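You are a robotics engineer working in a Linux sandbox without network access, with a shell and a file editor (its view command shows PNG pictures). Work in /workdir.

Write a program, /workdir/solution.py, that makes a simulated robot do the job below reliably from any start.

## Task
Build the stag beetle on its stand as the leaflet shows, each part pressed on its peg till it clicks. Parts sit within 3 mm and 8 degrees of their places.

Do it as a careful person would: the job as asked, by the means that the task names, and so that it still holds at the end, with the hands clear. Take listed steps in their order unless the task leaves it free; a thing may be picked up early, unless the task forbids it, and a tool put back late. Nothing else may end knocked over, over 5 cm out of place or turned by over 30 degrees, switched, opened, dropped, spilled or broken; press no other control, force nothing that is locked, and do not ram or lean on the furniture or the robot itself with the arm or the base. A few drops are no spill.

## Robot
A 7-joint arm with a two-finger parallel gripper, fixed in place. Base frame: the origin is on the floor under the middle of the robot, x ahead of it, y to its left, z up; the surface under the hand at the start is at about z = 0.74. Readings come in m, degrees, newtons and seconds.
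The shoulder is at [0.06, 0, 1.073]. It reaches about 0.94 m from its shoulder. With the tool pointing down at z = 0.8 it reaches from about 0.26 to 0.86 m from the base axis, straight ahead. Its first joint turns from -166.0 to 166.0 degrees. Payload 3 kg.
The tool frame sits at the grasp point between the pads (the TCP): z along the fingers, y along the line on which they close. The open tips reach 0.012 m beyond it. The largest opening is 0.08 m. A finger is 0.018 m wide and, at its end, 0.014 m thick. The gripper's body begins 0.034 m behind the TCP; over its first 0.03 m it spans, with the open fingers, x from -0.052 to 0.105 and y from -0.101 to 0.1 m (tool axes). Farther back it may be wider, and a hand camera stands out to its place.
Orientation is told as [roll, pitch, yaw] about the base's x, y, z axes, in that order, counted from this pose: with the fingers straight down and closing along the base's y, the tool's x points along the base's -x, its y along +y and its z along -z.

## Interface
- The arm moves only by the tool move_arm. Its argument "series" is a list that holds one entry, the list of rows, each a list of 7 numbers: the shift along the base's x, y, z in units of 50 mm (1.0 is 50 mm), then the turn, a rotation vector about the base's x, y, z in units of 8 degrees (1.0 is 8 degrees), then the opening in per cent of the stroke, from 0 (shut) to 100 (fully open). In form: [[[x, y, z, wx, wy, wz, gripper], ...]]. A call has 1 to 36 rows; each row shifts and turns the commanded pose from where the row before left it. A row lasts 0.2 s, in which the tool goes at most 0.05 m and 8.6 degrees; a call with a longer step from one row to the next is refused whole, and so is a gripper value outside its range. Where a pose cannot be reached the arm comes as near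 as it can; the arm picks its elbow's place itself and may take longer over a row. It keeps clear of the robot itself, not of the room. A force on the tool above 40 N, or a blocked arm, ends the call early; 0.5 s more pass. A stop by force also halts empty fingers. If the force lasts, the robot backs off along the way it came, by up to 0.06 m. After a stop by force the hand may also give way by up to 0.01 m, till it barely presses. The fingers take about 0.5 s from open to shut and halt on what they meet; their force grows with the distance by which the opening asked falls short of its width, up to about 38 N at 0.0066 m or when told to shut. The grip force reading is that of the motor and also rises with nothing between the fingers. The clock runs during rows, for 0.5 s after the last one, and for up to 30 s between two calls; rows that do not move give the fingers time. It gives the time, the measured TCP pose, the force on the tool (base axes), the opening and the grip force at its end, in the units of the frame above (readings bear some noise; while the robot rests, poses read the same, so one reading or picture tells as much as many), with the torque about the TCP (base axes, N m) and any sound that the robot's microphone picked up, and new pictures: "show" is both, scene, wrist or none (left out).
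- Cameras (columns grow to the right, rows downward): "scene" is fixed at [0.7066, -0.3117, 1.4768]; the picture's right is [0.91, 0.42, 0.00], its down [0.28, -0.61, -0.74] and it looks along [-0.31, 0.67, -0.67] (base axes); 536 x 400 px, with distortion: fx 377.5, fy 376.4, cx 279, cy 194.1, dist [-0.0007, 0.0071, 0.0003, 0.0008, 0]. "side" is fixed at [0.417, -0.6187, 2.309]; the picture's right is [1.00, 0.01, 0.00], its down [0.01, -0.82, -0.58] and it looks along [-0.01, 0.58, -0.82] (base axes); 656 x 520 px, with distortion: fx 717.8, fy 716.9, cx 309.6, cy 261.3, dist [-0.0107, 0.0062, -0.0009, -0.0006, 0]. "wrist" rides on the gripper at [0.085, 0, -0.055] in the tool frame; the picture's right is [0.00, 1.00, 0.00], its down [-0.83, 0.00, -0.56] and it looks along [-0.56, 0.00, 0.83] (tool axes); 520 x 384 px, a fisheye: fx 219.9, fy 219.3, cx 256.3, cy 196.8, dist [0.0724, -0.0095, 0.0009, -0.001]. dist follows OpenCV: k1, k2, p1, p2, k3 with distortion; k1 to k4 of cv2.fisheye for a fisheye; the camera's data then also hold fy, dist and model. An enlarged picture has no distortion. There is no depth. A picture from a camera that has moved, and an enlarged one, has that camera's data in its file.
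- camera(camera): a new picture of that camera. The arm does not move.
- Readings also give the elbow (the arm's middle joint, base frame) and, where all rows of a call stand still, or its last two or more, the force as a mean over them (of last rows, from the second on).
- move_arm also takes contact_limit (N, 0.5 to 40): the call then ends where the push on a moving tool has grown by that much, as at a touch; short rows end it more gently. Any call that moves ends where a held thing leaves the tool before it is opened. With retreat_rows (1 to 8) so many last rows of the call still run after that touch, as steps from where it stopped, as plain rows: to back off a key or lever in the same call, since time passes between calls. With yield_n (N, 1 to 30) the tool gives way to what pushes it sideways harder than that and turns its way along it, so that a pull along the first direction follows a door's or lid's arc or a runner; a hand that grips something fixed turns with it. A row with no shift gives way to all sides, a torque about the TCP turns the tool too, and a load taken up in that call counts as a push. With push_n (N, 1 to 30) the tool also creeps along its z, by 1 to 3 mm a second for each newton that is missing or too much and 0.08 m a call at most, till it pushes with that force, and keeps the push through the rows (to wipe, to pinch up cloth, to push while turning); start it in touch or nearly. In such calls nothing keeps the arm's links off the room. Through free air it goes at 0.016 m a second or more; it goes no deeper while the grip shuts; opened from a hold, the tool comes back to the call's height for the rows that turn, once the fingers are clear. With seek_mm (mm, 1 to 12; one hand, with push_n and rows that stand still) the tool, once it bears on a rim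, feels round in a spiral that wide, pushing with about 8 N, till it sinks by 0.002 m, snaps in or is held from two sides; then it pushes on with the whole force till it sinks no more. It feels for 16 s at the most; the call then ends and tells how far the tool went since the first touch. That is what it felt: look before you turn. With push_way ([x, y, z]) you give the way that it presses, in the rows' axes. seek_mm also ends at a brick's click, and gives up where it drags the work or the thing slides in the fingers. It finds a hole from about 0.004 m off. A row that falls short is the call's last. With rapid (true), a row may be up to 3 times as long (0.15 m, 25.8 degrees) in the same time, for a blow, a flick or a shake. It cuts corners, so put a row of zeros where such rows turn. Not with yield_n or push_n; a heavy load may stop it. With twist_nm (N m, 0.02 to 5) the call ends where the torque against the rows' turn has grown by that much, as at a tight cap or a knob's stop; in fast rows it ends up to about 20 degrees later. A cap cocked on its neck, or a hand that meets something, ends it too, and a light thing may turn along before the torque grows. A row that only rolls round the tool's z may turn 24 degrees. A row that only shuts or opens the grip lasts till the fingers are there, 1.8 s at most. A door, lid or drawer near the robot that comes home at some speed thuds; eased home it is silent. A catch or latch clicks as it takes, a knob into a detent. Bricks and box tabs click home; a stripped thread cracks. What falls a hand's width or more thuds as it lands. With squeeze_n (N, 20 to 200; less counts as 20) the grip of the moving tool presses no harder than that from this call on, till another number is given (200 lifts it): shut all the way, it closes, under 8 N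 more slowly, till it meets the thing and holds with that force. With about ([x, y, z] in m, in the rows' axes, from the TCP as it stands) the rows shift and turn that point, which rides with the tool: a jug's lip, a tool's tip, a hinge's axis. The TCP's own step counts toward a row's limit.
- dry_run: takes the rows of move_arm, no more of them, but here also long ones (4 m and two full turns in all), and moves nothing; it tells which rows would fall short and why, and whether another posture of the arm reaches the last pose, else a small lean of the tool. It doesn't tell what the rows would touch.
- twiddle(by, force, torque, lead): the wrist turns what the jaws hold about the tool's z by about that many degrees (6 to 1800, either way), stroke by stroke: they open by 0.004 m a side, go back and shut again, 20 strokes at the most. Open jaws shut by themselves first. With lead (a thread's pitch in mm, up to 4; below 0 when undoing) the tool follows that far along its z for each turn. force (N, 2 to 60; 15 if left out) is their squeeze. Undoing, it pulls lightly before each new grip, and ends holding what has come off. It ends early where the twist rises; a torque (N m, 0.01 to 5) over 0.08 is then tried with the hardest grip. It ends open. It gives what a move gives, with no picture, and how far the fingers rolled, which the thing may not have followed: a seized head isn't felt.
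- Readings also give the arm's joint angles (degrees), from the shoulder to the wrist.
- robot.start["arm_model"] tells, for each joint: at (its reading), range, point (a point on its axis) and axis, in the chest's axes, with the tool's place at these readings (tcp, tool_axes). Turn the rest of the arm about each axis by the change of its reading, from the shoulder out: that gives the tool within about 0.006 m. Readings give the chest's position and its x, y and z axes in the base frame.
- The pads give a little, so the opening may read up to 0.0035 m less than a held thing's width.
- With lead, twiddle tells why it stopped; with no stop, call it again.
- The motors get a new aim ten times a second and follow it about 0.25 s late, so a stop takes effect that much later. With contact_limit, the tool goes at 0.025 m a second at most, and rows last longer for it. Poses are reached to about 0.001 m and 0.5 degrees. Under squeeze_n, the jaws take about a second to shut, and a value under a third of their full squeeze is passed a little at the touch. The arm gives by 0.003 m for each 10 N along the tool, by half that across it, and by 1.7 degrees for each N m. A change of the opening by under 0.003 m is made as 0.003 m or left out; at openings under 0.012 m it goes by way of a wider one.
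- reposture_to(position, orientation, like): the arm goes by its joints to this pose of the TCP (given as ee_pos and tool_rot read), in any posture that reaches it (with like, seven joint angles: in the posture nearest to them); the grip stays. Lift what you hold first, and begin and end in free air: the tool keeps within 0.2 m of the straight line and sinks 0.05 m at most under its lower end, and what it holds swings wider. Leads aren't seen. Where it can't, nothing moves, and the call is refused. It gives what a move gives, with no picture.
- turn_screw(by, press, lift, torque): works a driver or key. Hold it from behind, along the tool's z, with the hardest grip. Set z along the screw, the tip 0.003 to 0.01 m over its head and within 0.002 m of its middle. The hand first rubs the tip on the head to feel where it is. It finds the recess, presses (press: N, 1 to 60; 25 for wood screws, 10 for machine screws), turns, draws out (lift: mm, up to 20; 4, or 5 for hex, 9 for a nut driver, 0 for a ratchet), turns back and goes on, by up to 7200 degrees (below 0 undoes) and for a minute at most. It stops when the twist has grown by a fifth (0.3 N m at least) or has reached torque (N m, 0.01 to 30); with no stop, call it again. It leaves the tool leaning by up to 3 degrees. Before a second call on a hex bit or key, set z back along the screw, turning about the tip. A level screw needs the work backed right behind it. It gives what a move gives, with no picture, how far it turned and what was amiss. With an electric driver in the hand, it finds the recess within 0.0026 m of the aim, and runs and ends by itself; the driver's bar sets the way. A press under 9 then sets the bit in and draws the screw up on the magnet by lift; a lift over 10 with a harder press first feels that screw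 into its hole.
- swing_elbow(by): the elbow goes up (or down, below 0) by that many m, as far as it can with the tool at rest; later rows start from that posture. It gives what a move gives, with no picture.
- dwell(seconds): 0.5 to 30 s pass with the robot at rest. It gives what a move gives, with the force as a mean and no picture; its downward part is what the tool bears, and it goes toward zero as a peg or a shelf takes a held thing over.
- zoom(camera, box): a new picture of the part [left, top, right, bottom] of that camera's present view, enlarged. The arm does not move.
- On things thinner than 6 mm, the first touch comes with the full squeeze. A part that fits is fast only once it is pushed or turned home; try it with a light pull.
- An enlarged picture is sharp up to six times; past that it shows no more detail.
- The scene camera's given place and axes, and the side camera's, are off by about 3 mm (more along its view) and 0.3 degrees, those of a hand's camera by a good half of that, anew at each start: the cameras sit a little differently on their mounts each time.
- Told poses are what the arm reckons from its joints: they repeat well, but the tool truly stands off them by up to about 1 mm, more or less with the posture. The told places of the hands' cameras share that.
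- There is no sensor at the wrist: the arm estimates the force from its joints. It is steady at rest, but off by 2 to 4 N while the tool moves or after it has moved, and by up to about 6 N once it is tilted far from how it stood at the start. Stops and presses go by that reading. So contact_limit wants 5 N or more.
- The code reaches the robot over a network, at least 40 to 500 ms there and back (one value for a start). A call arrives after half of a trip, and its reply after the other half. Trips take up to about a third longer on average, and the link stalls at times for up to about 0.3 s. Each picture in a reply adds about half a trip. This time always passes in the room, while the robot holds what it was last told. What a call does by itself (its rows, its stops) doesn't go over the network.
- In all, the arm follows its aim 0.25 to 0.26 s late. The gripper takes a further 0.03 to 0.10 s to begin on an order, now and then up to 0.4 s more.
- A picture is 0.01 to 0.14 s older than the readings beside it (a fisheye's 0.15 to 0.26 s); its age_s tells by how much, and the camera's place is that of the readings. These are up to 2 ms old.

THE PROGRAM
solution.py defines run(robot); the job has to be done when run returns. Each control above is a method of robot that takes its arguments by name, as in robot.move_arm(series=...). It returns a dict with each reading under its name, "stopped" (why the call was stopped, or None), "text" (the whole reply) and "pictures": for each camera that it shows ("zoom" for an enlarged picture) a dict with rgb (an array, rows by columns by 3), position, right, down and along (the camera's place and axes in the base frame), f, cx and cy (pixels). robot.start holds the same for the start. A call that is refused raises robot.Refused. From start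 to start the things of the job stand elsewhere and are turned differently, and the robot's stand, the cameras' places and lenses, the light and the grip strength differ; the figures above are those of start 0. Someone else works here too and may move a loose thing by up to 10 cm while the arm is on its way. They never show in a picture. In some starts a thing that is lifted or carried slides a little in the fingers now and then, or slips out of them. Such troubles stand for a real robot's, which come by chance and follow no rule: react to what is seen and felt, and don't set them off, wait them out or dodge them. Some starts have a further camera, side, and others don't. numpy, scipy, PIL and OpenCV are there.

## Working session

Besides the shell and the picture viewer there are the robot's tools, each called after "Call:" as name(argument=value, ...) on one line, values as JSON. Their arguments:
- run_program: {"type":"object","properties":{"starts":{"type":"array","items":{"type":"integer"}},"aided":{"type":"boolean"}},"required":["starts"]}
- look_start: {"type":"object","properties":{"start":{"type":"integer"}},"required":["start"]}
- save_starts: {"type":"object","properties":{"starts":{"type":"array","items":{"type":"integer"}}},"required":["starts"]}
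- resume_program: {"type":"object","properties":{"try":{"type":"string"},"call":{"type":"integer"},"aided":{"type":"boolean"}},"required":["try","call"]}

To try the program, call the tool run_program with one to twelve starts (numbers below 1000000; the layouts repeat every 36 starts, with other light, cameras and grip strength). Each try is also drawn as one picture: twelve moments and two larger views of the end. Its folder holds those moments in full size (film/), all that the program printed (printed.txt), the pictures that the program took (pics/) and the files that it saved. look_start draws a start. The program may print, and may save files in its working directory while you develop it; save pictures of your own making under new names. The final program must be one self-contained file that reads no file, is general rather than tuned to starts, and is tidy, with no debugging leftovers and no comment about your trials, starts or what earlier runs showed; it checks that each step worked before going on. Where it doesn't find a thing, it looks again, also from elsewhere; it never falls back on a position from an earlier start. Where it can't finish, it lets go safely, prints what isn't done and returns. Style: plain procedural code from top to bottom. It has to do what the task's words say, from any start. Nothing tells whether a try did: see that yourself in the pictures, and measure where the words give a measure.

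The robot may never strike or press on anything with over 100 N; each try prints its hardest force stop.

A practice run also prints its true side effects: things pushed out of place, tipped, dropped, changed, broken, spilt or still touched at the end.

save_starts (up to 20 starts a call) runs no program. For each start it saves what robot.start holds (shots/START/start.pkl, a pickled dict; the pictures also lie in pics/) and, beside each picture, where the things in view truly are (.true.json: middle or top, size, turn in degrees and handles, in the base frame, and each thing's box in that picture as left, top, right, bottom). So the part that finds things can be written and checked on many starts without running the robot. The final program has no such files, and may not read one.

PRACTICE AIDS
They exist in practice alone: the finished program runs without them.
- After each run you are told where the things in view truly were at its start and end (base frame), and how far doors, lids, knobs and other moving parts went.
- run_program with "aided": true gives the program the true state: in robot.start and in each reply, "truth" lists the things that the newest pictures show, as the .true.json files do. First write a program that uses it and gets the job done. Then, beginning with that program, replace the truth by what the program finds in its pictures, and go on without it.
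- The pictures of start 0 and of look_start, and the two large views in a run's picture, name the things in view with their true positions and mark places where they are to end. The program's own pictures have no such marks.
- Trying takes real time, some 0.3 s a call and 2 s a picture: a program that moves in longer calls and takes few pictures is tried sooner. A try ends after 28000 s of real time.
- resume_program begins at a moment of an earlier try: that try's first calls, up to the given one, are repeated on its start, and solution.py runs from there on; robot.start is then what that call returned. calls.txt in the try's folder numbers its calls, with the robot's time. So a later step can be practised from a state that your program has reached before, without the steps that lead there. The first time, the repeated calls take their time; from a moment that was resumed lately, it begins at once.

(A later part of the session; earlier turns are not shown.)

```bash
cd /workdir && cat src/a_geom.py src/b_shapes.py
```

```text
"""Builds the stag beetle on its stand. Lengths are in mm, angles in degrees, poses are 4x4 matrices."""
from itertools import product

import cv2
import numpy as np
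from scipy import ndimage
from scipy.interpolate import CubicSpline
from scipy.spatial import ConvexHull, KDTree
from scipy.spatial.transform import Rotation
from scipy.stats import theilslopes


# ---------------------------------------------------------------- poses

def pose(x=0.0, y=0.0, z=0.0, yaw=0.0):
    c, s = np.cos(np.radians(yaw)), np.sin(np.radians(yaw))
    return np.array([[c, -s, 0, x], [s, c, 0, y], [0, 0, 1, z], [0, 0, 0, 1.0]])


def twist(shift=(0, 0, 0), turn=(0, 0, 0)):
    T = pose(*shift)
    T[:3, :3] = cv2.Rodrigues(np.radians(np.asarray(turn, float)))[0]
    return T


def inverse(T):
    return np.linalg.inv(T)


def apply(T, points):
    return np.asarray(points, float) @ T[:3, :3].T + T[:3, 3]


def rotation_of(T):
    return Rotation.from_matrix(T[:3, :3]).as_rotvec(degrees=True)


def yaw_of(T):
    return np.degrees(np.arctan2(T[1, 0] - T[0, 1], T[0, 0] + T[1, 1]))


def tilt_of(T):
    return np.degrees(np.arccos(np.clip(T[2, 2], -1, 1)))


def raised(T, dz):
    return pose(0, 0, dz) @ T


def backed(T, distance):
    """A tool pose drawn back as steeply as it can be with the pads staying in their planes."""
    up = (0, 0, 1) - T[2, 1] * T[:3, 1]
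    return pose(*distance * up / np.linalg.norm(up)) @ T


def wrap(angle):
    return (angle + 180) % 360 - 180


DOWN = np.diag([-1.0, 1.0, -1.0, 1.0])


def hand_pose(x, y, z, yaw, lean=0.0, roll=0.0):
    """Fingers down, the camera behind them as seen along yaw; lean tips the wrist ahead."""
    return pose(x, y, z, yaw) @ twist(turn=(roll, 0, 0)) @ twist(turn=(0, lean, 0)) @ DOWN


# ---------------------------------------------------------------- shapes
# A shape is a list of coloured convex solids. A part's origin is the mouth of its socket, and
# its axes are the stand's when it sits in its place: x to the right, y towards the head.

def prism(outline, levels):
    """Stacks copies of an outline at the (height, scale) levels."""
    outline = np.asarray(outline, float)
    middle = (outline.max(0) + outline.min(0)) / 2
    return np.vstack([np.c_[middle + (outline - middle) * k, np.full(len(outline), z)] for z, k in levels])


def block(x, y, sx, sy, z0, z1):
    return prism([(x + a * sx / 2, y + b * sy / 2) for a in (-1, 1) for b in (-1, 1)], [(z0, 1), (z1, 1)])


def bevelled(x, y, sx, sy, z0, z1, b=0.5):
    return np.vstack([block(x, y, sx, sy - 2 * b, z0 + b, z1 - b), block(x, y, sx - 2 * b, sy, z0 + b, z1 - b),
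                      block(x, y, sx - 2 * b, sy - 2 * b, z0, z1)])


def peg(x, y, sx, sy, z0, z1):
    return np.vstack([block(x, y, sx, sy, z0, z1 - 2), block(x, y, sx - 2.4, sy - 2.4, z0, z1)])


def rounded(x, y, sx, sy, r):
    a = np.radians(np.arange(0, 91, 22.5))
    corner = np.c_[sx / 2 - r + r * np.cos(a), sy / 2 - r + r * np.sin(a)]
    return np.vstack([corner, corner[::-1] * (-1, 1), -corner, corner[::-1] * (1, -1)]) + (x, y)


def knob(x, y, r, z0, z1):
    return prism(rounded(x, y, 2 * r, 2 * r, r), [(z0, 1), (z1 - 1, 1), (z1, 0.6)])


def both_sides(half):
    return half + [(-x, y) for x, y in half[::-1] if x]


def smooth(outline):
    n = len(outline)
    return CubicSpline(np.arange(n + 1), outline + outline[:1], bc_type="periodic")(np.arange(3 * n) / 3)


def limb(colour, stations):
    """Upright sides and a round back, through the (x, y, half width, height) stations."""
    stations = np.array(stations, float)
    way = np.gradient(stations[:, :2], axis=0)
    way /= np.linalg.norm(way, axis=1, keepdims=True)
    a = np.radians(np.arange(0, 181, 30))
    across, up = np.r_[1, np.cos(a), -1], np.r_[0, 0.55 + 0.45 * np.sin(a), 0]
    rings = [np.c_[x - dy * w * across, y + dx * w * across, h * up] for (x, y, w, h), (dx, dy) in zip(stations, way)]
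    return [(colour, np.vstack(pair)) for pair in zip(rings, rings[1:])]


def stripe(colour, half, r):
    """A thin square band along a path and its mirror image."""
    path = [(-x, y, z) for x, y, z in half[:0:-1]] + half
    rings = [[(x, y + a, z + b) for a in (-r, r) for b in (-r, r)] for x, y, z in path]
    return [(colour, np.vstack(pair)) for pair in zip(rings, rings[1:])]


def hub(colour):
    return [(colour, bevelled(0, 0, 14, 14, 0, 11)), ("hole", block(0, 0, 6.4, 6.4, 10.9, 11.02))]


def leg(colour, thigh, knee, shin, foot):
    return hub(colour) + limb("black", thigh) + [("black", knob(*knee))] + limb("black", shin) + limb("black", foot)


LIMB_PEGS = {"hind leg": ("blue", 20, -4), "middle leg": ("yellow", 20, 20), "front leg": ("red", 20, 51),
             "jaw": ("rust", 11.5, 94), "feeler": ("green", 28, 82)}
BODY_PEGS = {"abdomen": -42, "thorax": 8, "neck shield": 51, "head": 76}
DECK = 36

RIGHT_PARTS = {
    "hind leg": leg("blue",
                    [(6.7, -3.9, 3.6, 10.3), (13.9, -8.1, 5.3, 11.7), (21.6, -12.7, 6.0, 12.2), (29.2, -17.2, 5.4, 11.1),
                     (36.1, -21.3, 3.9, 9.5)], (37.7, -22.2, 4.0, 0, 9.1),
                    [(38.5, -26.3, 2.5, 8.2), (47.2, -70.2, 3.9, 7.8)], [(47.6, -70.7, 1.9, 4.9), (67.5, -101.4, 1.9, 3.6)]),
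    "middle leg": leg("yellow",
                      [(6.9, -0.5, 3.8, 9.9), (14.9, -0.8, 5.3, 11.8), (23.7, -1.4, 6.1, 12.0), (32.4, -1.9, 5.3, 11.2),
                       (40.4, -2.3, 3.9, 9.2)], (41.8, -2.4, 4.0, 0, 9.1),
                      [(44.1, -5.3, 2.5, 8.2), (67.4, -36.4, 3.9, 8.0)], [(67.8, -36.6, 1.9, 5.1), (96.5, -53.3, 1.8, 3.7)]),
    "front leg": leg("red",
                     [(6.7, 1.8, 3.5, 10.4), (13.1, 3.5, 5.0, 12.0), (20.4, 5.5, 5.9, 12.7), (27.9, 7.6, 5.2, 11.8),
                      (34.0, 9.2, 3.8, 10.1)], (36.0, 9.8, 4.0, 0, 9.4),
                     [(37.7, 13.4, 2.4, 8.6), (54.0, 47.7, 3.8, 8.2)], [(54.3, 48.1, 1.9, 5.1), (72.5, 71.4, 1.9, 3.7)]),
    "jaw": hub("rust")
    + limb("rust", [(0.8, 6.2, 4.6, 11.1), (9.2, 18.4, 6.0, 12.4), (16.3, 30.8, 5.5, 11.7), (17.8, 41.8, 4.9, 11.3),
                    (16.2, 52.1, 4.1, 10.1), (9.1, 64.8, 3.6, 7.6), (-1.8, 72.5, 0.7, 4.2)])
    + limb("rust", [(12.8, 39.8, 4.0, 11.1), (-0.1, 43.0, 0.3, 2.8)]) + limb("rust", [(12.1, 55.9, 1.8, 5.8), (-0.5, 58.3, 0.6, 3.6)]),
    "feeler": leg("green", [(6.7, 2.6, 2.3, 9.2), (25.9, 10.3, 2.3, 8.2)], (27.0, 10.7, 2.8, 0, 8.4),
                  [(27.5, 13.3, 1.8, 6.2), (29.0, 25.8, 1.7, 5.8)], [(25.6, 25.9, 4.7, 6.8), (27.5, 37.1, 5.0, 4.7)]),
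    "wing": hub("amber")
    + limb("rust", [(6.9, 1.0, 3.3, 11.0), (45.0, 4.5, 3.1, 8.3), (74.0, 1.2, 1.7, 6.2), (96.7, -3.7, 1.0, 3.0)])
    + [("amber", prism(smooth([(7.7, -3.2), (29.8, 0.3), (59.8, 1.9), (90.4, 0), (108.8, -7.9), (117.4, -21.2),
                               (103.9, -35.1), (75.0, -41.0), (47.7, -37.0), (22.4, -20.9)]), [(0, 1), (1.8, 1)]))],
    "wing case": hub("rust") + limb("rust", [(7.2, 0.1, 4.7, 10.6), (16.0, 1.5, 5.8, 10.4)])
    + [("rust", prism(smooth([(11.5, 0.8), (22.2, 14.4), (44.6, 24.6), (71.9, 28.0), (93.9, 21.2), (104.8, 10.7),
                              (94.7, -0.2), (72.4, -9.0), (44.1, -11.9), (20.9, -8.6)]),
                      [(0, 1), (8.0, 1), (11.2, 0.94), (14.0, 0.57), (16.0, 0.20)]))],
}

MIDDLE_PARTS = {
    "thorax": [("black", block(0, 0, 23.8, 40, 0, 12.6)),
               ("black", prism(rounded(0, 0.9, 55.4, 47.5, 11.4), [(12.6, 1), (17, 1), (18, 0.97)])),
               ("black", block(0, 14, 38.6, 14.8, 18, 29.3))]
    + [("amber", peg(x, -11.1, 6, 6, 18, 27.2)) for x in (-12, 12)]
    + [("rust", peg(x, 14, 6, 6, 29.5, 38.7)) for x in (-12, 12)],
    "abdomen": [("brown", block(0, -0.7, 30.5, 35.7, 0, 8.8)),
                ("brown", prism(smooth(both_sides([(0, 24.5), (16.8, 21.6), (22.9, 12.5), (23.6, -2.1), (19.6, -19.0),
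                                                   (10.1, -31.3), (0, -35.1)])),
                                [(8.0, 1), (15.5, 1), (17.9, 0.91), (20.5, 0.60), (22.0, 0.20)]))],
    "head": [("black", block(0, 0.5, 29.3, 17.8, 0, 11.9)), ("black", block(0, 15.9, 3.3, 16.7, 0, 11.5)),
             ("black", prism(smooth(both_sides([(0, 26.8), (22.3, 24.5), (33.9, 17.5), (38.6, 7.6), (36.5, -3.5),
                                                (24.6, -7.2), (0, -7.9)])),
                             [(11.0, 1), (17.6, 1), (20.1, 0.94), (22.6, 0.73), (24.0, 0.30)]))]
    + [("amber", knob(x, 12.2, 4.4, 20.5, 22.8)) for x in (-29.3, 29.3)],
    "neck shield": [("black", block(0, 0, 23.4, 24, 0, 11.2)),
                    ("black", prism(smooth(both_sides([(0, 14.6), (18.4, 13.7), (28.0, 9.5), (30.4, -0.7),
                                                       (28.3, -9.7), (20.2, -14.7), (0, -16.0)])),
                                    [(11.0, 1), (17.6, 1), (22.0, 0.91), (24.0, 0.79), (27.0, 0.30)]))]
    + stripe("yellow", [(0, -11.3, 25.7), (18.0, -11.3, 24.6), (27.0, -11.3, 20.3)], 1.0),
    "name plate": [("black", block(0, 0, 63.6, 17.7, 0, 14.6)), ("label", block(0, 0, 59.9, 14.0, 15, 15.2))],
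}

STAND = ([("wood", prism(rounded(0, 0, 110, 225, 20), [(0, 1), (18, 1)])),
          ("brown", prism(both_sides([(14, -64), (27.5, -13), (28.5, 57), (28.5, 72)]), [(31, 1), (DECK, 1)])),
          ("brown", prism(both_sides([(28.5, 57), (35, 72), (35, 89), (19, 101)]), [(31, 1), (DECK, 1)])),
          ("white", peg(0, -95, 16, 6, 18, 24.5))]
         + [(colour, peg(s * x, y, 6, 6, DECK, DECK + 9)) for colour, x, y in LIMB_PEGS.values() for s in (-1, 1)]
         + [("white", peg(0, y, 8, 10, DECK, DECK + 8)) for y in BODY_PEGS.values()])

FINGER = [("black", block(0, 5, 18.6, 10, -8.5, 12.2)), ("grey", block(0, 12, 18.6, 4.6, -8.5, 12.2)),
          ("grey", np.vstack([block(0, 11, 19, 8, -8, -6), block(0, 14, 22, 26, -40, -24)]))]


def solid(colour, corners):
    hull = ConvexHull(corners)
    corners = corners[hull.vertices]
    middle = (corners.max(0) + corners.min(0)) / 2
    return {"colour": colour, "corners": corners, "planes": np.unique(hull.equations.round(5), axis=0),
            "square": len(corners) <= 24 and (abs(hull.equations[:, :2]) > 0.9999).any(0).all(),
            "faces": hull.points[hull.simplices], "middle": middle,
            "radius": np.linalg.norm(corners - middle, axis=1).max()}


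def surface_points(shape, spacing):
    """The corners and points strewn over the faces, about a spacing apart."""
    faces = np.vstack([s["faces"] for s in shape])
    area = np.linalg.norm(np.cross(faces[:, 1] - faces[:, 0], faces[:, 2] - faces[:, 0]), axis=1) / 2
    chance = np.random.default_rng(0)
    faces = faces[chance.choice(len(faces), int(area.sum() / spacing ** 2), p=area / area.sum())]
    strewn = np.einsum("ij,ijk->ik", chance.dirichlet((1, 1, 1), len(faces)), faces)
    return np.vstack([strewn] + [s["corners"] for s in shape])


SHAPES = {name: [solid(*s) for s in solids]
          for name, solids in {**MIDDLE_PARTS, "bare stand": STAND, "finger": FINGER}.items()}
SEATS = {"name plate": pose(0, -95, 18), **{name: pose(0, y, DECK) for name, y in BODY_PEGS.items()}}
RIGHT_SEATS = {"wing": (12, -3.1, 54), "wing case": (12, 22, 65.5),
               **{kind: (x, y, DECK) for kind, (_, x, y) in LIMB_PEGS.items()}}
for kind, solids in RIGHT_PARTS.items():
    for side, sign in (("left", -1), ("right", 1)):
        SHAPES[f"{side} {kind}"] = [solid(colour, corners * (sign, 1, 1)) for colour, corners in solids]
        SEATS[f"{side} {kind}"] = pose(*np.multiply(RIGHT_SEATS[kind], (sign, 1, 1)))
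SURFACES = {name: surface_points(shape, 1.6) for name, shape in SHAPES.items()}

ORDER = ["left hind leg", "right hind leg", "left middle leg", "right middle leg", "left front leg",
         "right front leg", "left jaw", "right jaw", "left feeler", "right feeler", "thorax", "abdomen", "head",
         "neck shield", "name plate", "left wing", "right wing", "left wing case", "right wing case"]


def shape_stand(fitted):
    """Makes the shape called "stand" that of the bare stand with these parts on it."""
    SHAPES["stand"] = SHAPES["bare stand"] + [solid(s["colour"], apply(SEATS[name], s["corners"]))
                                              for name in fitted for s in SHAPES[name]]
    SURFACES["stand"] = np.vstack([SURFACES["bare stand"][SURFACES["bare stand"][:, 2] > 9]]
                                  + [apply(SEATS[name], SURFACES[name]) for name in fitted])
```

```bash
cd /workdir && cat src/d_arm.py
```

```text
# ---------------------------------------------------------------- reach and room

TABLE = 740.0
SHOULDER = np.array([60.0, 0.0, 1073.0])
UPPER_ARM, FOREARM = 326.6, 392.8

# Boxes in the tool frame, as (x0, x1, y0, y1, z0, z1).
HAND = [(-19, 19, -101, 101, -70, -34), (-25, 25, -104, 104, -125, -70), (-33, 33, -90, 90, -145, -98),
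        (-33, 33, -55, 55, -100, -70), (-52, -19, -17, 17, -80, -36), (72, 110, -14, 14, -85, -47),
        (25, 75, -6, 6, -100, -62), (-46, 46, -22, 22, -280, -100), (-22, 22, -46, 46, -280, -100),
        (-37, 37, -37, 37, -280, -100)]


def posture(T):
    """With the elbow up: the wrist's centre, its distance from the shoulder, and the last joint's angle.

    The distance is infinite where the hand would have to bend back beyond the forearm's line.
    """
    flange, down = apply(T, (0, 0, -207)), T[:3, 2]
    forearm = flange - SHOULDER
    for _ in range(3):
        out = forearm - (forearm @ down) * down
        out /= np.linalg.norm(out)
        wrist = flange - 88 * out
        span = np.linalg.norm(wrist - SHOULDER)
        line = (wrist - SHOULDER) / span
        up = np.array([0, 0, 1.0]) - line[2] * line
        bend = np.arccos(np.clip((FOREARM ** 2 + span ** 2 - UPPER_ARM ** 2) / (2 * FOREARM * span), -1, 1)) - 0.21
        forearm = np.cos(bend) * line - np.sin(bend) * up / np.linalg.norm(up)
        if forearm @ out < 0.1:
            span = np.inf
            break
    return wrist, span, wrap(np.degrees(np.arctan2(out @ T[:3, 1], -out @ T[:3, 0])) + 45) - 45


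def reachable(T):
    _, span, last_joint = posture(T)
    return 208 < span < 706 and -203 < last_joint < 113


def box_gap(points, box):
    """The least distance of the points from a box; below zero where one is inside."""
    if not len(points):
        return np.inf
    low, high = np.array(box[0::2]), np.array(box[1::2])
    out = np.maximum(low - points, points - high)
    gap = out.max(1)
    close = gap < gap.min() * 1.5
    return gap.min() if gap.min() <= 0 else np.linalg.norm(np.maximum(out[close], 0), axis=1).min()


def box_corners(boxes):
    return np.array([(x, y, z) for b in boxes for x in b[0:2] for y in b[2:4] for z in b[4:6]], float)


HAND_CORNERS = box_corners(HAND)


def finger_boxes(narrowest, widest):
    """The room that the fingers take between two openings."""
    a, b = narrowest / 2, widest / 2
    right = [(-9, 9, a, b + 14, -6, 12), (-10, 10, a, b + 20, -14, -6), (-11, 11, a, b + 26, -34, -14)]
    return right + [(x0, x1, -y1, -y0, z0, z1) for x0, x1, y0, y1, z0, z1 in right]


def things_as_points(job, without=()):
    return np.vstack([np.zeros((0, 3))] + [apply(T, SURFACES[name]) for name, T in job["poses"].items()
                                           if name not in without])


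def obstacles(job, without=()):
    return np.vstack([things_as_points(job, without), job["room"]])


def near(points, middle, radius):
    return points[(abs(points[:, 0] - middle[0]) < radius) & (abs(points[:, 1] - middle[1]) < radius)]


def hand_gap(job, T, points):
    """How far the hand and the wrist keep from the points, the wall and the table."""
    mat, wrist = job["mat"], posture(T)[0]
    corners = apply(T, HAND_CORNERS)
    points = points[points[:, 2] > min(corners[:, 2].min() - 25, wrist[2] - 90)]
    local = apply(inverse(T), near(points, apply(T, (0, 0, -120)), 230))
    local = local[(abs(local[:, :2]) < 135).all(1) & (local[:, 2] < -5) & (local[:, 2] > -310)]
    return min(min(box_gap(local, box) for box in HAND),
               np.linalg.norm((near(points, wrist, 140) - wrist) * (1, 1, 1.5), axis=1).min(initial=140) - 105,
               job["wall"] - apply(inverse(mat), corners)[:, 1].max(),
               job["wall"] - apply(inverse(mat), wrist)[1] - 105,
               min(corners[:, 2].min() + 3, wrist[2] - 70) - mat[2, 3])


def boxes_gap(job, T, boxes, points):
    """How far boxes in the tool frame keep from the points and the wall."""
    corners = apply(T, box_corners(boxes))
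    points = points[((points > corners.min(0) - 20) & (points < corners.max(0) + 20)).all(1)]
    local = apply(inverse(T), points)
    return min(20, *(box_gap(local, box) for box in boxes),
               job["wall"] - apply(inverse(job["mat"]), corners)[:, 1].max())


def has_room(job, T, narrowest, widest, points):
    fingers = finger_boxes(narrowest, widest)
    beside = points[points[:, 2] > apply(T, box_corners(fingers))[:, 2].min() + 1]
    return boxes_gap(job, T, fingers, beside) > 0 and hand_gap(job, T, points) > 1


# ---------------------------------------------------------------- moving

def note(job, reply):
    T = pose(*np.array(reply["ee_pos"]) * 1000)
    T[:3, :3] = Rotation.from_euler("xyz", reply["tool_rot"], degrees=True).as_matrix()
    job["tool"], job["width"] = T @ DOWN, reply["grip_width"] * 1000
    job["force"] = np.array(reply.get("mean force", reply["wrist_force"]))
    job["clicked"] |= "snap" in str(reply.get("heard", ""))


def between(A, B, step):
    """Poses from A to B, turning the way that the last joint allows."""
    ends = []
    for T in (A, B):
        upright = T @ DOWN
        yaw = yaw_of(upright)
        turned = np.degrees(np.arctan2(T[1, 3], T[0, 3] - SHOULDER[0])) - posture(T)[2]
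        ends.append(np.r_[T[:3, 3], turned + wrap(yaw - turned), rotation_of(upright @ pose(yaw=-yaw))])
    a, b = ends
    n = int(np.ceil(max(np.linalg.norm((b - a)[:3]) / step, np.linalg.norm((b - a)[3:]) / 7.5, 1)))
    return [twist(v[:3], v[4:]) @ pose(yaw=v[3]) @ DOWN for v in np.linspace(a, b, n + 1)[1:]]


def move(job, targets, opening=None, rest=0, step=30.0, **options):
    """Goes through the poses and rests some rows. Tells whether nothing stopped the arm."""
    if opening is not None:
        job["opening"] = float(np.clip(opening, 0, 80))
    path = [job["aim"]]
    for target in targets:
        path += between(path[-1], target, step)
    path += path[-1:] * rest
    rows = [[*map(float, (b - a)[:3, 3] / 50), *map(float, rotation_of(b @ inverse(a)) / 8), job["opening"] / 0.8]
            for a, b in zip(path, path[1:])]
    for first in range(0, len(rows), 36):
        reply = job["robot"].move_arm(series=[rows[first:first + 36]], **options)
        note(job, reply)
        if reply["stopped"] or "out of reach" in reply["text"]:
            job["aim"] = job["tool"]
            return False
    job["aim"] = path[-1]
    return True


def led(job, T):
    """The pose to ask for so that the tool, which trails its aim a little, comes to T."""
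    return pose(*np.clip((job["aim"] - job["tool"])[:3, 3], (-3, -3, -4), 3)) @ T


def hug_ground(way, gap):
    """The way with each pose as low as leaves room there and at the poses next to it."""
    heights = []
    for T in way:
        z = TABLE + 150
        wanted = min(gap(raised(T, z - T[2, 3])) - 6, 15)
        while z > TABLE + 8 and gap(raised(T, z - 6 - T[2, 3])) > wanted:
            z -= 6
        heights.append(z)
    return [raised(T, z - T[2, 3]) for T, z in zip(way, ndimage.maximum_filter1d(heights, 3))]


def travel(job, target, opening=None, rest=2):
    """Goes to a pose by the shortest of a few routes that keeps clear of everything; with a part, low and gently."""
    points = np.vstack([things_as_points(job, [job["held"]])[::4], job["room"]])
    boxes, tree = finger_boxes(0, max(job["width"], opening or 0)), KDTree(points)

    def gap(T):
        least = min(hand_gap(job, T, points), boxes_gap(job, T, boxes, points), 3 * (712 - posture(T)[1]))
        if job["held"]:
            load = apply(T @ job["in hand"], SURFACES[job["held"]][::6])
            free = min(tree.query(load, distance_upper_bound=20)[0].min(), load[:, 2].min() - job["mat"][2, 3])
            least = min(least, 1.7 * (free - 2), job["wall"] - apply(inverse(job["mat"]), load)[:, 1].max())
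        return least

    def inwards(T, height, inset):
        x, y, z = apply(inverse(job["mat"]), T[:3, 3])
        place = (np.clip(x, inset - 520, 520 - inset), min(y, 220 - inset), max(z, height))
        place = apply(job["mat"], place)
        return hand_pose(*place, yaw_of(T @ DOWN)) if inset > 130 else pose(*place - T[:3, 3]) @ T

    def poses_along(route, step):
        return [T for a, b in zip([job["aim"]] + route, route) for T in between(a, b, step)]

    if posture(target)[1] > 712 or not has_room(job, target, 0, job["width"] if opening is None else opening, points):
        return False
    first, last = gap(job["aim"]) - 1, gap(target) - 1
    low_routes = [(0, 0), (0, 130), (0, 220)] if job["held"] else [(0, 0)]
    best = (-np.inf, None)
    for height, inset in low_routes + [(110, 0), (110, 130), (130, 220), (200, 130), (200, 260), (300, 260)]:
        route = [inwards(T, height, inset) for T in (job["aim"], target)] + [target] if height + inset else [target]
        if job["held"] and not height:
            route = hug_ground([job["aim"]] + poses_along(route, 15), gap) + [target]
        way, share = poses_along(route, 20), np.inf
        for k, T in enumerate(way):
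            wanted = min(15, first + 2 * max(k - 2, 0), last + 2 * max(len(way) - k - 4, 0))
            share = min(share, 1 + (gap(T) - wanted) / max(wanted - 2, 2))
            if share <= best[0]:
                break
        if share > best[0]:
            best = (share, route)
        if share >= (0.5 if job["held"] else 1):
            break
    arrived = best[0] > 0 and move(job, best[1], opening, rest, 18 if job["held"] else 30)
    job["aim"] = job["tool"]
    return arrived


def wrist_view(job, T):
    return {**job["lens"], "pose": T @ job["mount"]}


def disc(middle, radius):
    ring = np.radians(np.arange(0, 360, 30))
    return middle + radius * np.c_[np.cos(ring), np.sin(ring), 0 * ring]


def photograph(job, points):
    """An enlarged picture from the hand's camera of the part of its view that holds the points."""
    pixels = project(wrist_view(job, job["tool"]), points)
    size = np.array(job["lens"]["rgb"].shape[1::-1])
    middle, half = (pixels.max(0) + pixels.min(0)) / 2, np.clip(np.ptp(pixels, axis=0) / 2, 44, 160)
    middle = np.clip(middle, 44, size - 44)
    box = np.r_[np.maximum(middle - half, 0), np.minimum(middle + half, size)]
    reply = job["robot"].zoom(camera="wrist", box=[int(v) for v in box])
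    job["clicked"] |= "snap" in str(reply.get("heard", ""))
    view = view_of(reply["pictures"]["zoom"])
    view["pose"] = view["pose"] @ job["correction"]
    view["fingers"] = [("finger", job["tool"] @ pose(yaw=yaw) @ pose(y=job["width"] / 2)) for yaw in (0, 180)]
    expose(view, job["cast"])
    return view


def look_at(job, point, radius, distance, yaw=None, slant=0.0):
    """Photographs a disc around a point from as near to straight above as there is room for."""
    mat = job["mat"]
    yaw = yaw_of(job["aim"] @ DOWN) if yaw is None else yaw
    inward = np.r_[SHOULDER[:2] - point[:2], 0]
    sides = [inward / np.linalg.norm(inward), -mat[:3, 1]]
    half_angle = np.degrees(np.arctan(radius / distance))
    choices = []
    for turn in range(-180, 180, 20):
        for lean in (-10, 0, 10, 18, 26):
            T = hand_pose(0, 0, 0, yaw + turn, lean)
            eye = (T @ job["mount"])[:3, 3]
            for off in (0, 10, 20, 30, 40):
                for side in sides[:1 + (off > 0)]:
                    way = side * np.tan(np.radians(off)) + (0, 0, 1)
                    way = way - pose(yaw=yaw + turn)[:3, 0] * np.tan(np.radians(slant))
                    way /= np.linalg.norm(way)
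                    x, y, z = -way @ (T @ job["mount"])[:3, :3]
                    if -46 + half_angle < np.degrees(np.arctan2(y, z)) < 13 - half_angle * 0.7 and abs(x) < 0.5:
                        cost = off + 0.12 * abs(turn) + 0.1 * abs(lean) + 10 * np.hypot(x, y)
                        choices.append((cost, pose(*point + way * distance - eye) @ T))
    points = np.vstack([things_as_points(job, [job["held"]])[::4], job["room"]])
    tries = 0
    for _, T in sorted(choices, key=lambda c: c[0]):
        if (reachable(T) and hand_gap(job, T, points) > 20
                and boxes_gap(job, T, finger_boxes(0, 80), points) > 12):
            if travel(job, T):
                return photograph(job, disc(point, radius))
            tries += 1
            if tries == 4:
                break
    return None
```

```bash
cd /workdir && cat src/g_plan.py
```

```text
# ---------------------------------------------------------------- choosing grips and places

# In a part's frame: the pads' middle (x, y), the fingertips' height, the pads' heading and the width between them.
FITTING_GRIPS = {
    "hind leg": [(-3.5, 0, 7, 0, 14)], "middle leg": [(-1, 0, 7, 0, 14)], "front leg": [(-2, 0, 7, 0, 14)],
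    "jaw": [(0, -2.5, 7, 90, 14)], "feeler": [(0.3, 0, 7, 0, 14)], "wing": [(20, 2.2, 3, 5.2, 6.5)],
    "wing case": [(-0.5, 0, 2.5, 0, 14)], "thorax": [(0, -2, 12.5, 90, 55.4), (0, 13, 19.5, 90, 38.6)],
    "abdomen": [(0, 2.3, 5, 90, 47.5)], "head": [(0, 9.5, 13.8, 0, 35)], "neck shield": [(0, -0.5, 14, 90, 61)],
    "name plate": [(0, 0, 3, 90, 63.6)]}
# Grips that only serve to lay a part somewhere else.
SPARE_GRIPS = {
    "hind leg": [(18.5, -10.9, 1.2, -30.5, 12), (-3.5, 0, 1.2, 0, 14), (42, -44, 1.2, -79, 7)],
    "middle leg": [(21, -1.2, 1.2, -3.8, 12), (-1, 0, 1.2, 0, 14), (54, -18.5, 1.2, -53, 7)],
    "front leg": [(19.5, 5.3, 1.2, 15.5, 12), (-2, 0, 1.2, 0, 14), (45, 28.5, 1.2, 65, 7)],
    "jaw": [(0, -2.5, 1.2, 90, 14), (7.5, 16, 1.2, 56, 11.5), (11, 44, 1.2, 90, 23)],
    "feeler": [(17.3, 6.9, 1.2, 21.8, 4.6), (26.8, 29, 1.2, 82, 10)],
    "wing": [(-3, 0, 2.8, 0, 14), (52, 3.7, 2.8, -4, 6)],
    "wing case": [(58, 8, 2, 8, 39.5), (58, 8, 2, 28, 43), (58, 8, 2, -12, 43), (80, 10, 2, 6, 36)],
    "thorax": [(0, 1, 8, 0, 47.5), (0, 1, 8, 90, 55.4)],
    "abdomen": [(0, -5, 4, 0, 60), (0, -1, 4, 60, 53), (0, -1, 4, 120, 53), (0, -4, 4, 30, 60), (0, -4, 4, 150, 60)],
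    "head": [(0, 9.5, 8, 0, 35), (0, 9.5, 8, 20, 47), (0, 9.5, 8, -20, 47), (0, 6.5, 8, 90, 77.2)],
    "neck shield": [(0, -0.5, 8, 0, 31), (0, -0.5, 8, 20, 37), (0, -0.5, 8, -20, 37), (0, -0.5, 8, 90, 61)],
    "name plate": [(0, 0, 2, 0, 17.7)]}
STAND_GRIPS = {"stand": [(0, -95, 19.2, 90, 16)]}
# Spots on a part's top on which the shut fingertips can press; the first lies over the socket.
TOUCHES = {
    "hind leg": [(-1, 0, 11), (21.6, -12.7, 12.2), (44, -54, 8)],
    "middle leg": [(-1, 0, 11), (23.7, -1.4, 12), (58, -24, 8)],
    "front leg": [(-1, 0, 11), (20.4, 5.5, 12.7), (48, 35, 8.3)],
    "jaw": [(0, -1, 11), (15, 30, 11.8)], "feeler": [(0, 0, 11), (26.3, 29, 6.4)],
    "wing": [(-1, 0, 11), (70, -18, 1.8), (96, -21, 1.8), (48, -21, 1.8), (75, -32, 1.8)],
    "wing case": [(-1, 0, 11), (58, 8, 16), (55, -1, 14.5), (61, 17, 14.5), (80, 11, 14.5)],
    "thorax": [(0, 14, 38.7)], "abdomen": [(0, -4, 22)], "head": [(0, 4.5, 24)], "neck shield": [(0, -0.5, 27)],
    "name plate": [(0, 0, 15.2), (-22, 0, 15.2), (22, 0, 15.2)]}
# The parts that leave the fingers no room to press them while they are held: the height at which they're let go.
LET_GO = {"wing": 1.0, **{kind: 4.3 for kind in LIMB_PEGS}}


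def kind_of(name):
    return name.replace("left ", "").replace("right ", "")


def grips_of(name, table):
    """The tool's poses in the part's frame for the table's grips, either way round and leaning."""
    grips, left = [], name.startswith("left")
    hub_hidden = table is FITTING_GRIPS and name not in MIDDLE_PARTS
    for rank, (x, y, tips, heading, width) in enumerate(table[kind_of(name)]):
        x, heading = (-x, 180 - heading) if left else (x, heading)
        opening = np.clip(width + 9, 13, 80)
        for flip in (0, 180):
            for lean in range(-16, 41, 8):
                tip = pose(x, y, tips + 9 * abs(np.sin(np.radians(lean))), heading + flip) @ pose(x=-0.15 * lean)
                T = tip @ hand_pose(0, 0, 0, 0, lean) @ pose(z=-12)
                own = apply(inverse(T), SURFACES[name][::1 + 3 * (name == "stand")])
                if min(box_gap(own, box) for box in HAND + finger_boxes(width + 2, opening)) > 0:
                    grips.append({"pose": T, "width": width, "opening": opening, "key": (name, x, y, heading + flip),
                                  "cost": 3 * rank + 0.5 * abs(lean) + (flip / 12 if hub_hidden else 0)})
    return grips


def touches_of(name, spots, yaw=0.0):
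    """Like grips, the tool's poses at which the shut fingertips or their lower edge lie on the spots."""
    touches, sign = [], -1 if name.startswith("left") else 1
    for (x, y, z), heading, lean in product(spots, range(0, 360, 10), (-30, -20, -10, 0, 12, 26, 38, 46)):
        T = hand_pose(sign * x, y, z, yaw + heading, lean) @ pose(9 * np.sign(lean), 0, -12)
        own = apply(inverse(T), near(SURFACES[name], (sign * x, y), 40))
        over = -min(box_gap(own, box) for box in [(-9, 9, -14, 14, -34, 12)] + finger_boxes(0, 0)[1:3])
        if over < 0.8:
            touches.append({"pose": T, "width": 0, "opening": 0, "key": (name, x, y, (yaw + heading) % 360 // 90),
                            "cost": abs(lean) + 8 * max(over, 0) + 2 * spots.index((x, y, z))})
    return touches


def pinch_lines(name):
    """Frames whose y axes run through two sides of the part that face each other, with the widths between those."""
    lines = []
    for s, shift in product([s for s in SHAPES[name] if s["radius"] > 7],
                            ((0, 0, -0.23), (0, 0, 0), (-0.38, 0, -0.1), (0.38, 0, -0.1))):
        size = np.ptp(s["corners"], axis=0)
        centre = s["middle"] + size * shift * (size[0] > 50, 1, 1)
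        for turn in [(0, 0, yaw) for yaw in range(0, 180, 10)] + [(90, 0, 0)]:
            frame, ends = twist(centre, turn), []
            for planes in (other["planes"] for other in SHAPES[name]):
                slope = planes[:, :3] @ frame[:3, 1] + 1e-9
                reach = -(planes @ frame[:, 3]) / slope
                i, o = np.where(slope < 0, reach, -np.inf).argmax(), np.where(slope > 0, reach, np.inf).argmin()
                ends += [(reach[i], -slope[i]), (reach[o], slope[o])] if reach[i] < reach[o] else []
            (low, square_low), (high, square_high) = min(ends), max(ends)
            frame = frame @ pose(y=(low + high) / 2)
            if min(square_low, square_high) > 0.99 and 4 < high - low < 72 and not any(
                    np.linalg.norm((frame - F)[:3, 3]) < 3 and abs(frame[:3, 1] @ F[:3, 1]) > 0.99 for F, _ in lines):
                lines.append((frame, high - low))
    return lines


def loose_grips(job, name, T):
    """Grips for a part that lies any way round."""
    grips = []
    for (k, (frame, width)), side, lean in product(enumerate(pinch_lines(name)), (1, -1), (-30, -23, -15, 0, 15, 30, 44)):
        (x, y, z), opening = side * (T @ frame)[:3, 1], np.clip(width + 9, 13, 80)
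        roll = np.degrees(np.arcsin(np.clip(z, -1, 1)))
        hand = hand_pose(*(T @ frame)[:3, 3], np.degrees(np.arctan2(-x, y)), lean, roll)
        cost = np.linalg.norm(frame[:3, 3] - middle_of(name)) / 8 + 60 / width + abs(lean) / 8 + abs(roll) / 3
        for depth, aside in product((6, 3), (0, -5, 5)) if abs(roll) < 34 else ():
            U = hand @ pose(aside, 0, depth - 12)
            if apply(U, box_corners(finger_boxes(width, opening)))[:, 2].min() > job["mat"][2, 3] + 0.8:
                own = apply(inverse(U) @ T, SURFACES[name][::2])
                if min(box_gap(own, box) for box in HAND + finger_boxes(width + 2.5, opening)) > 0:
                    grips.append({"pose": inverse(T) @ U, "width": width, "opening": opening,
                                  "key": (name, k, side, 0), "cost": cost + abs(aside) / 2 + 6 - depth})
                    break
    return grips + [g for g in all_grips(name) if abs((T @ g["pose"])[2, 1]) < 0.5 and tilt_of(T) < 35
                    and apply(T @ g["pose"], box_corners(finger_boxes(0, g["opening"])))[:, 2].min() > job["mat"][2, 3]]


def releases(job, name, grips):
    """The grips, each with the pose over the origin in which it would best let the part go to come to rest upright."""
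    tilts = np.degrees(np.arccos(-np.c_[resting_directions(name)[:, 2], DIRECTIONS[:, 2]]))
    outcome = (0.6 * tilts[:, 0] + 35 * (tilts[:, 0] > 20) + 0.3 * tilts[:, 1])[NEIGHBOURS].mean(1)
    hands = np.array([hand_pose(0, 0, 0, 0, *a) for a in product(range(-30, 101, 10), range(-50, 51, 10))])
    awkward = np.array([abs(lean) / 8 + abs(roll) / 5 for lean, roll in product(range(-30, 101, 10), range(-50, 51, 10))])
    chosen = []
    for grip in grips:
        parts = hands @ inverse(grip["pose"])
        hanging = 1 - (parts[:, 2, :3] @ SURFACES[name][::3].T).min(1) - parts[:, 2, 3]
        corners = np.vstack([HAND_CORNERS, box_corners(finger_boxes(0, letting_go(grip)))])
        margins = np.where(np.arange(len(corners)) < len(HAND_CORNERS), 5, 1.5)
        height = np.maximum((margins - hands[:, 2, :3] @ corners.T).max(1), hanging)
        cost = outcome[(-parts[:, 2, :3] @ DIRECTIONS.T).argmax(1)] + awkward + 0.9 * (height - hanging) + height / 8
        k = cost.argmin()
        chosen.append({**grip, "cost": grip["cost"] + cost[k], "release": raised(parts[k], height[k])})
    return chosen


def letting_go(grip):
    """The opening at which a part falls clear of the fingers."""
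    return min(grip["width"] + 20, 80)


def strain(job, T, narrowest, widest, points):
    """How tight it is for the arm to come straight down to a pose: 0 with room to spare, infinite with none."""
    _, span, last_joint = posture(T)
    spare = min((709 - span) / 3, (160 - abs(last_joint + 45)) / 1.5)
    fingers = finger_boxes(narrowest, widest)
    beside = points[points[:, 2] > apply(T, box_corners(fingers))[:, 2].min() + (1.0 if widest == 0 else -0.7)]
    for dz in (0, 15, 35, 55):
        U = backed(T, dz)
        if not reachable(U):
            return np.inf
        spare = min(spare, 2 * boxes_gap(job, U, fingers, beside) - 1.5)
        spare = min(spare, hand_gap(job, U, points) - 4) if spare > 0 else spare
        if spare <= 0:
            return np.inf
    return 3 * max(0, 8 - spare)


def placing_grips(job, name, stand, points):
    """The grips with which the part can be set on its peg, with the cost of doing so, the cheapest first."""
    seat = raised(stand @ SEATS[name], LET_GO.get(kind_of(name), 0) + 1.5)
    points = near(points, seat[:3, 3], 380)
    grips = [{**g, "cost": g["cost"] + strain(job, seat @ g["pose"], g["width"], g["width"] + 4, points)}
             for g in grips_of(name, FITTING_GRIPS)]
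    return sorted((g for g in grips if np.isfinite(g["cost"])), key=lambda g: g["cost"])


def best_grip(job, name, T, grips, points, ends=()):
    """The cheapest of the grips for which there is room with the thing at this pose and the end poses, or None."""
    points = near(points, T[:3, 3], 450)
    best, least = None, np.inf
    for grip in sorted(grips, key=lambda g: g["cost"]):
        cost = grip["cost"] + job["failed"].count(grip["key"]) * 25
        for U in (T, *ends):
            if cost < least:
                cost += strain(job, U @ grip["pose"], grip["width"], grip["opening"], points)
        if cost < least:
            best, least = grip, cost
    return best


def lifting_grip(job, name, T, grips, points):
    """The best grip, unless something hangs over the part."""
    body = apply(T, SURFACES[name][::5])
    above = near(points[points[:, 2] > max(T[2, 3] + 28, body[:, 2].max())], body.mean(0), 90)
    if len(above) and KDTree(above[:, :2]).query(body[:, :2])[0].min() < 2:
        return None
    return best_grip(job, name, T, grips, points)


def all_grips(name):
    return grips_of(name, SPARE_GRIPS) + grips_of(name, FITTING_GRIPS)


def beetle_points(job, name):
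    """Points on the parts that go on the stand before this one."""
    return np.vstack([np.zeros((0, 3))] + [apply(job["poses"]["stand"] @ SEATS[part], SURFACES[part][::3])
                                           for part in ORDER[:ORDER.index(name)]])


def floor_gaps(job, bodies, points):
    """How far each of many sets of points in the mat's frame keeps from the points, as seen from above."""
    def cells(p):
        return (p[..., 1] + 300).astype(int).clip(0, 599), (p[..., 0] + 700).astype(int).clip(0, 1399)

    ground = np.ones((600, 1400), np.uint8)
    ground[cells(apply(inverse(job["mat"]), points))] = 0
    return cv2.distanceTransform(ground, cv2.DIST_L2, 3)[cells(bodies)].min(-1)


def free_spot(job, name, T, grip, next_grips, later):
    """A pose like T over the mat to which the grip can take the part, and where one of the next grips works.

    A tilted part also needs the room into which it falls.
    """
    mat, points, body = job["mat"], obstacles(job, [name]), apply(T, SURFACES[name][::12])
    foot, upright = pose(*body[body[:, 2].argmin()]), pose(yaw=yaw_of(T)) @ inverse(twist(turn=rotation_of(T)))
    body = np.vstack([body, apply(foot @ upright @ inverse(foot), body)])
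    middle = np.r_[body.mean(0)[:2], mat[2, 3]]
    places = plane_grid(np.arange(-400, 401, 20), np.arange(-130, 131, 20)).reshape(-1, 3)
    far = np.linalg.norm(apply(mat, places) - SHOULDER, axis=1)
    way = np.linalg.norm(apply(mat, places) - middle, axis=1)
    spots = []
    for turn in range(-180, 180, 20):
        U = pose(yaw=turn - yaw_of(mat)) @ pose(*-middle)
        bodies = places[:, None] + apply(U, body)
        gap = np.minimum(floor_gaps(job, bodies, later), ((425, 155) - abs(bodies[..., :2])).min((1, 2)))
        cost = way / 15 + abs(turn) / 15 + np.maximum(30 + tilt_of(T) / 2 - gap, 0) + np.maximum(far - 720, 0) / 4
        spots += [(c, mat @ pose(*place) @ U @ T) for c, place in zip(cost[gap > 8], places[gap > 8])]
    spots = [U for _, U in sorted(spots, key=lambda spot: spot[0]) if reachable(U @ grip["pose"])
             and any(reachable(U @ g["pose"]) for g in next_grips[:4])]
    for U in spots[:60] + spots[60::12]:
        if strain(job, U @ grip["pose"], grip["width"], grip["opening"], points) < 15 and any(
                strain(job, U @ g["pose"], g["width"], g["opening"], later) < 15 for g in next_grips[:4]):
            return U
    return None


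def slides(job, name, T, points):
    """The free ways for a part along the mat, each as its length and two shifts from T, the shortest first."""
    mat = job["mat"]
    body, cells = apply(inverse(mat) @ T, SURFACES[name][::6]), plane_grid(np.arange(-25, 26), np.arange(-25, 26))
    gaps = floor_gaps(job, body + 10 * cells[:, :, None], points[points[:, 2] < mat[2, 3] + body[:, 2].max() + 3])
    low, high = np.minimum((-428, -158, 0) - body.min(0), 0), np.maximum((428, 158, 0) - body.max(0), 0)
    on_mat = ((10 * cells >= low) & (10 * cells <= high)).all(-1)
    free = {(x, y) for x, y, _ in cells[on_mat & (gaps > min(5, gaps[25, 25] - 0.5))]}

    def straight_from(start):
        for dx, dy in product((-1, 0, 1), repeat=2):
            x, y = start[0] + dx, start[1] + dy
            while (dx or dy) and (x, y) in free:
                yield x, y
                x, y = x + dx, y + dy

    ways = {}
    for corner in [(0, 0), *straight_from((0, 0))]:
        for end in straight_from(corner):
            length = 10 * (np.hypot(*corner) + np.hypot(*np.subtract(end, corner))) + 5 * any(corner)
            if length < ways.get(end, [np.inf])[0] and (length < 80 or end[0] % 2 == end[1] % 2 == 0):
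                ways[end] = (length, *(mat[:3, :2] @ cell * 10 for cell in (corner, end)))
    return sorted(ways.values(), key=lambda way: way[0] + 0.2 * way[2] @ mat[:3, 1])


def free_drag(job, name, T, next_grips, later, longest=400):
    """A touch and two shifts through which it can drag the part to where one of the next grips works; or None."""
    points, later = near(obstacles(job, [name]), T[:3, 3], 600), near(later, T[:3, 3], 600)
    touches = [t for t in touches_of(name, TOUCHES[kind_of(name)], yaw_of(job["mat"]) - yaw_of(T))
               if np.isfinite(strain(job, T @ t["pose"], 0, 0, points))]
    tries = 0
    for length, corner, end in slides(job, name, T, points) if touches else ():
        goal = pose(*end) @ T
        grip = length <= longest and tries < 30 and lifting_grip(job, name, goal, next_grips, later)
        if grip and strain(job, goal @ grip["pose"], grip["width"], grip["opening"], later) < 9:
            path = [pose(*shift) @ T for shift in (end, corner, (corner + end) / 2, corner / 2)]
            touch, tries = best_grip(job, name, T, touches, points, path), tries + 1
            if touch:
                return touch, (corner, end)
    return None
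```

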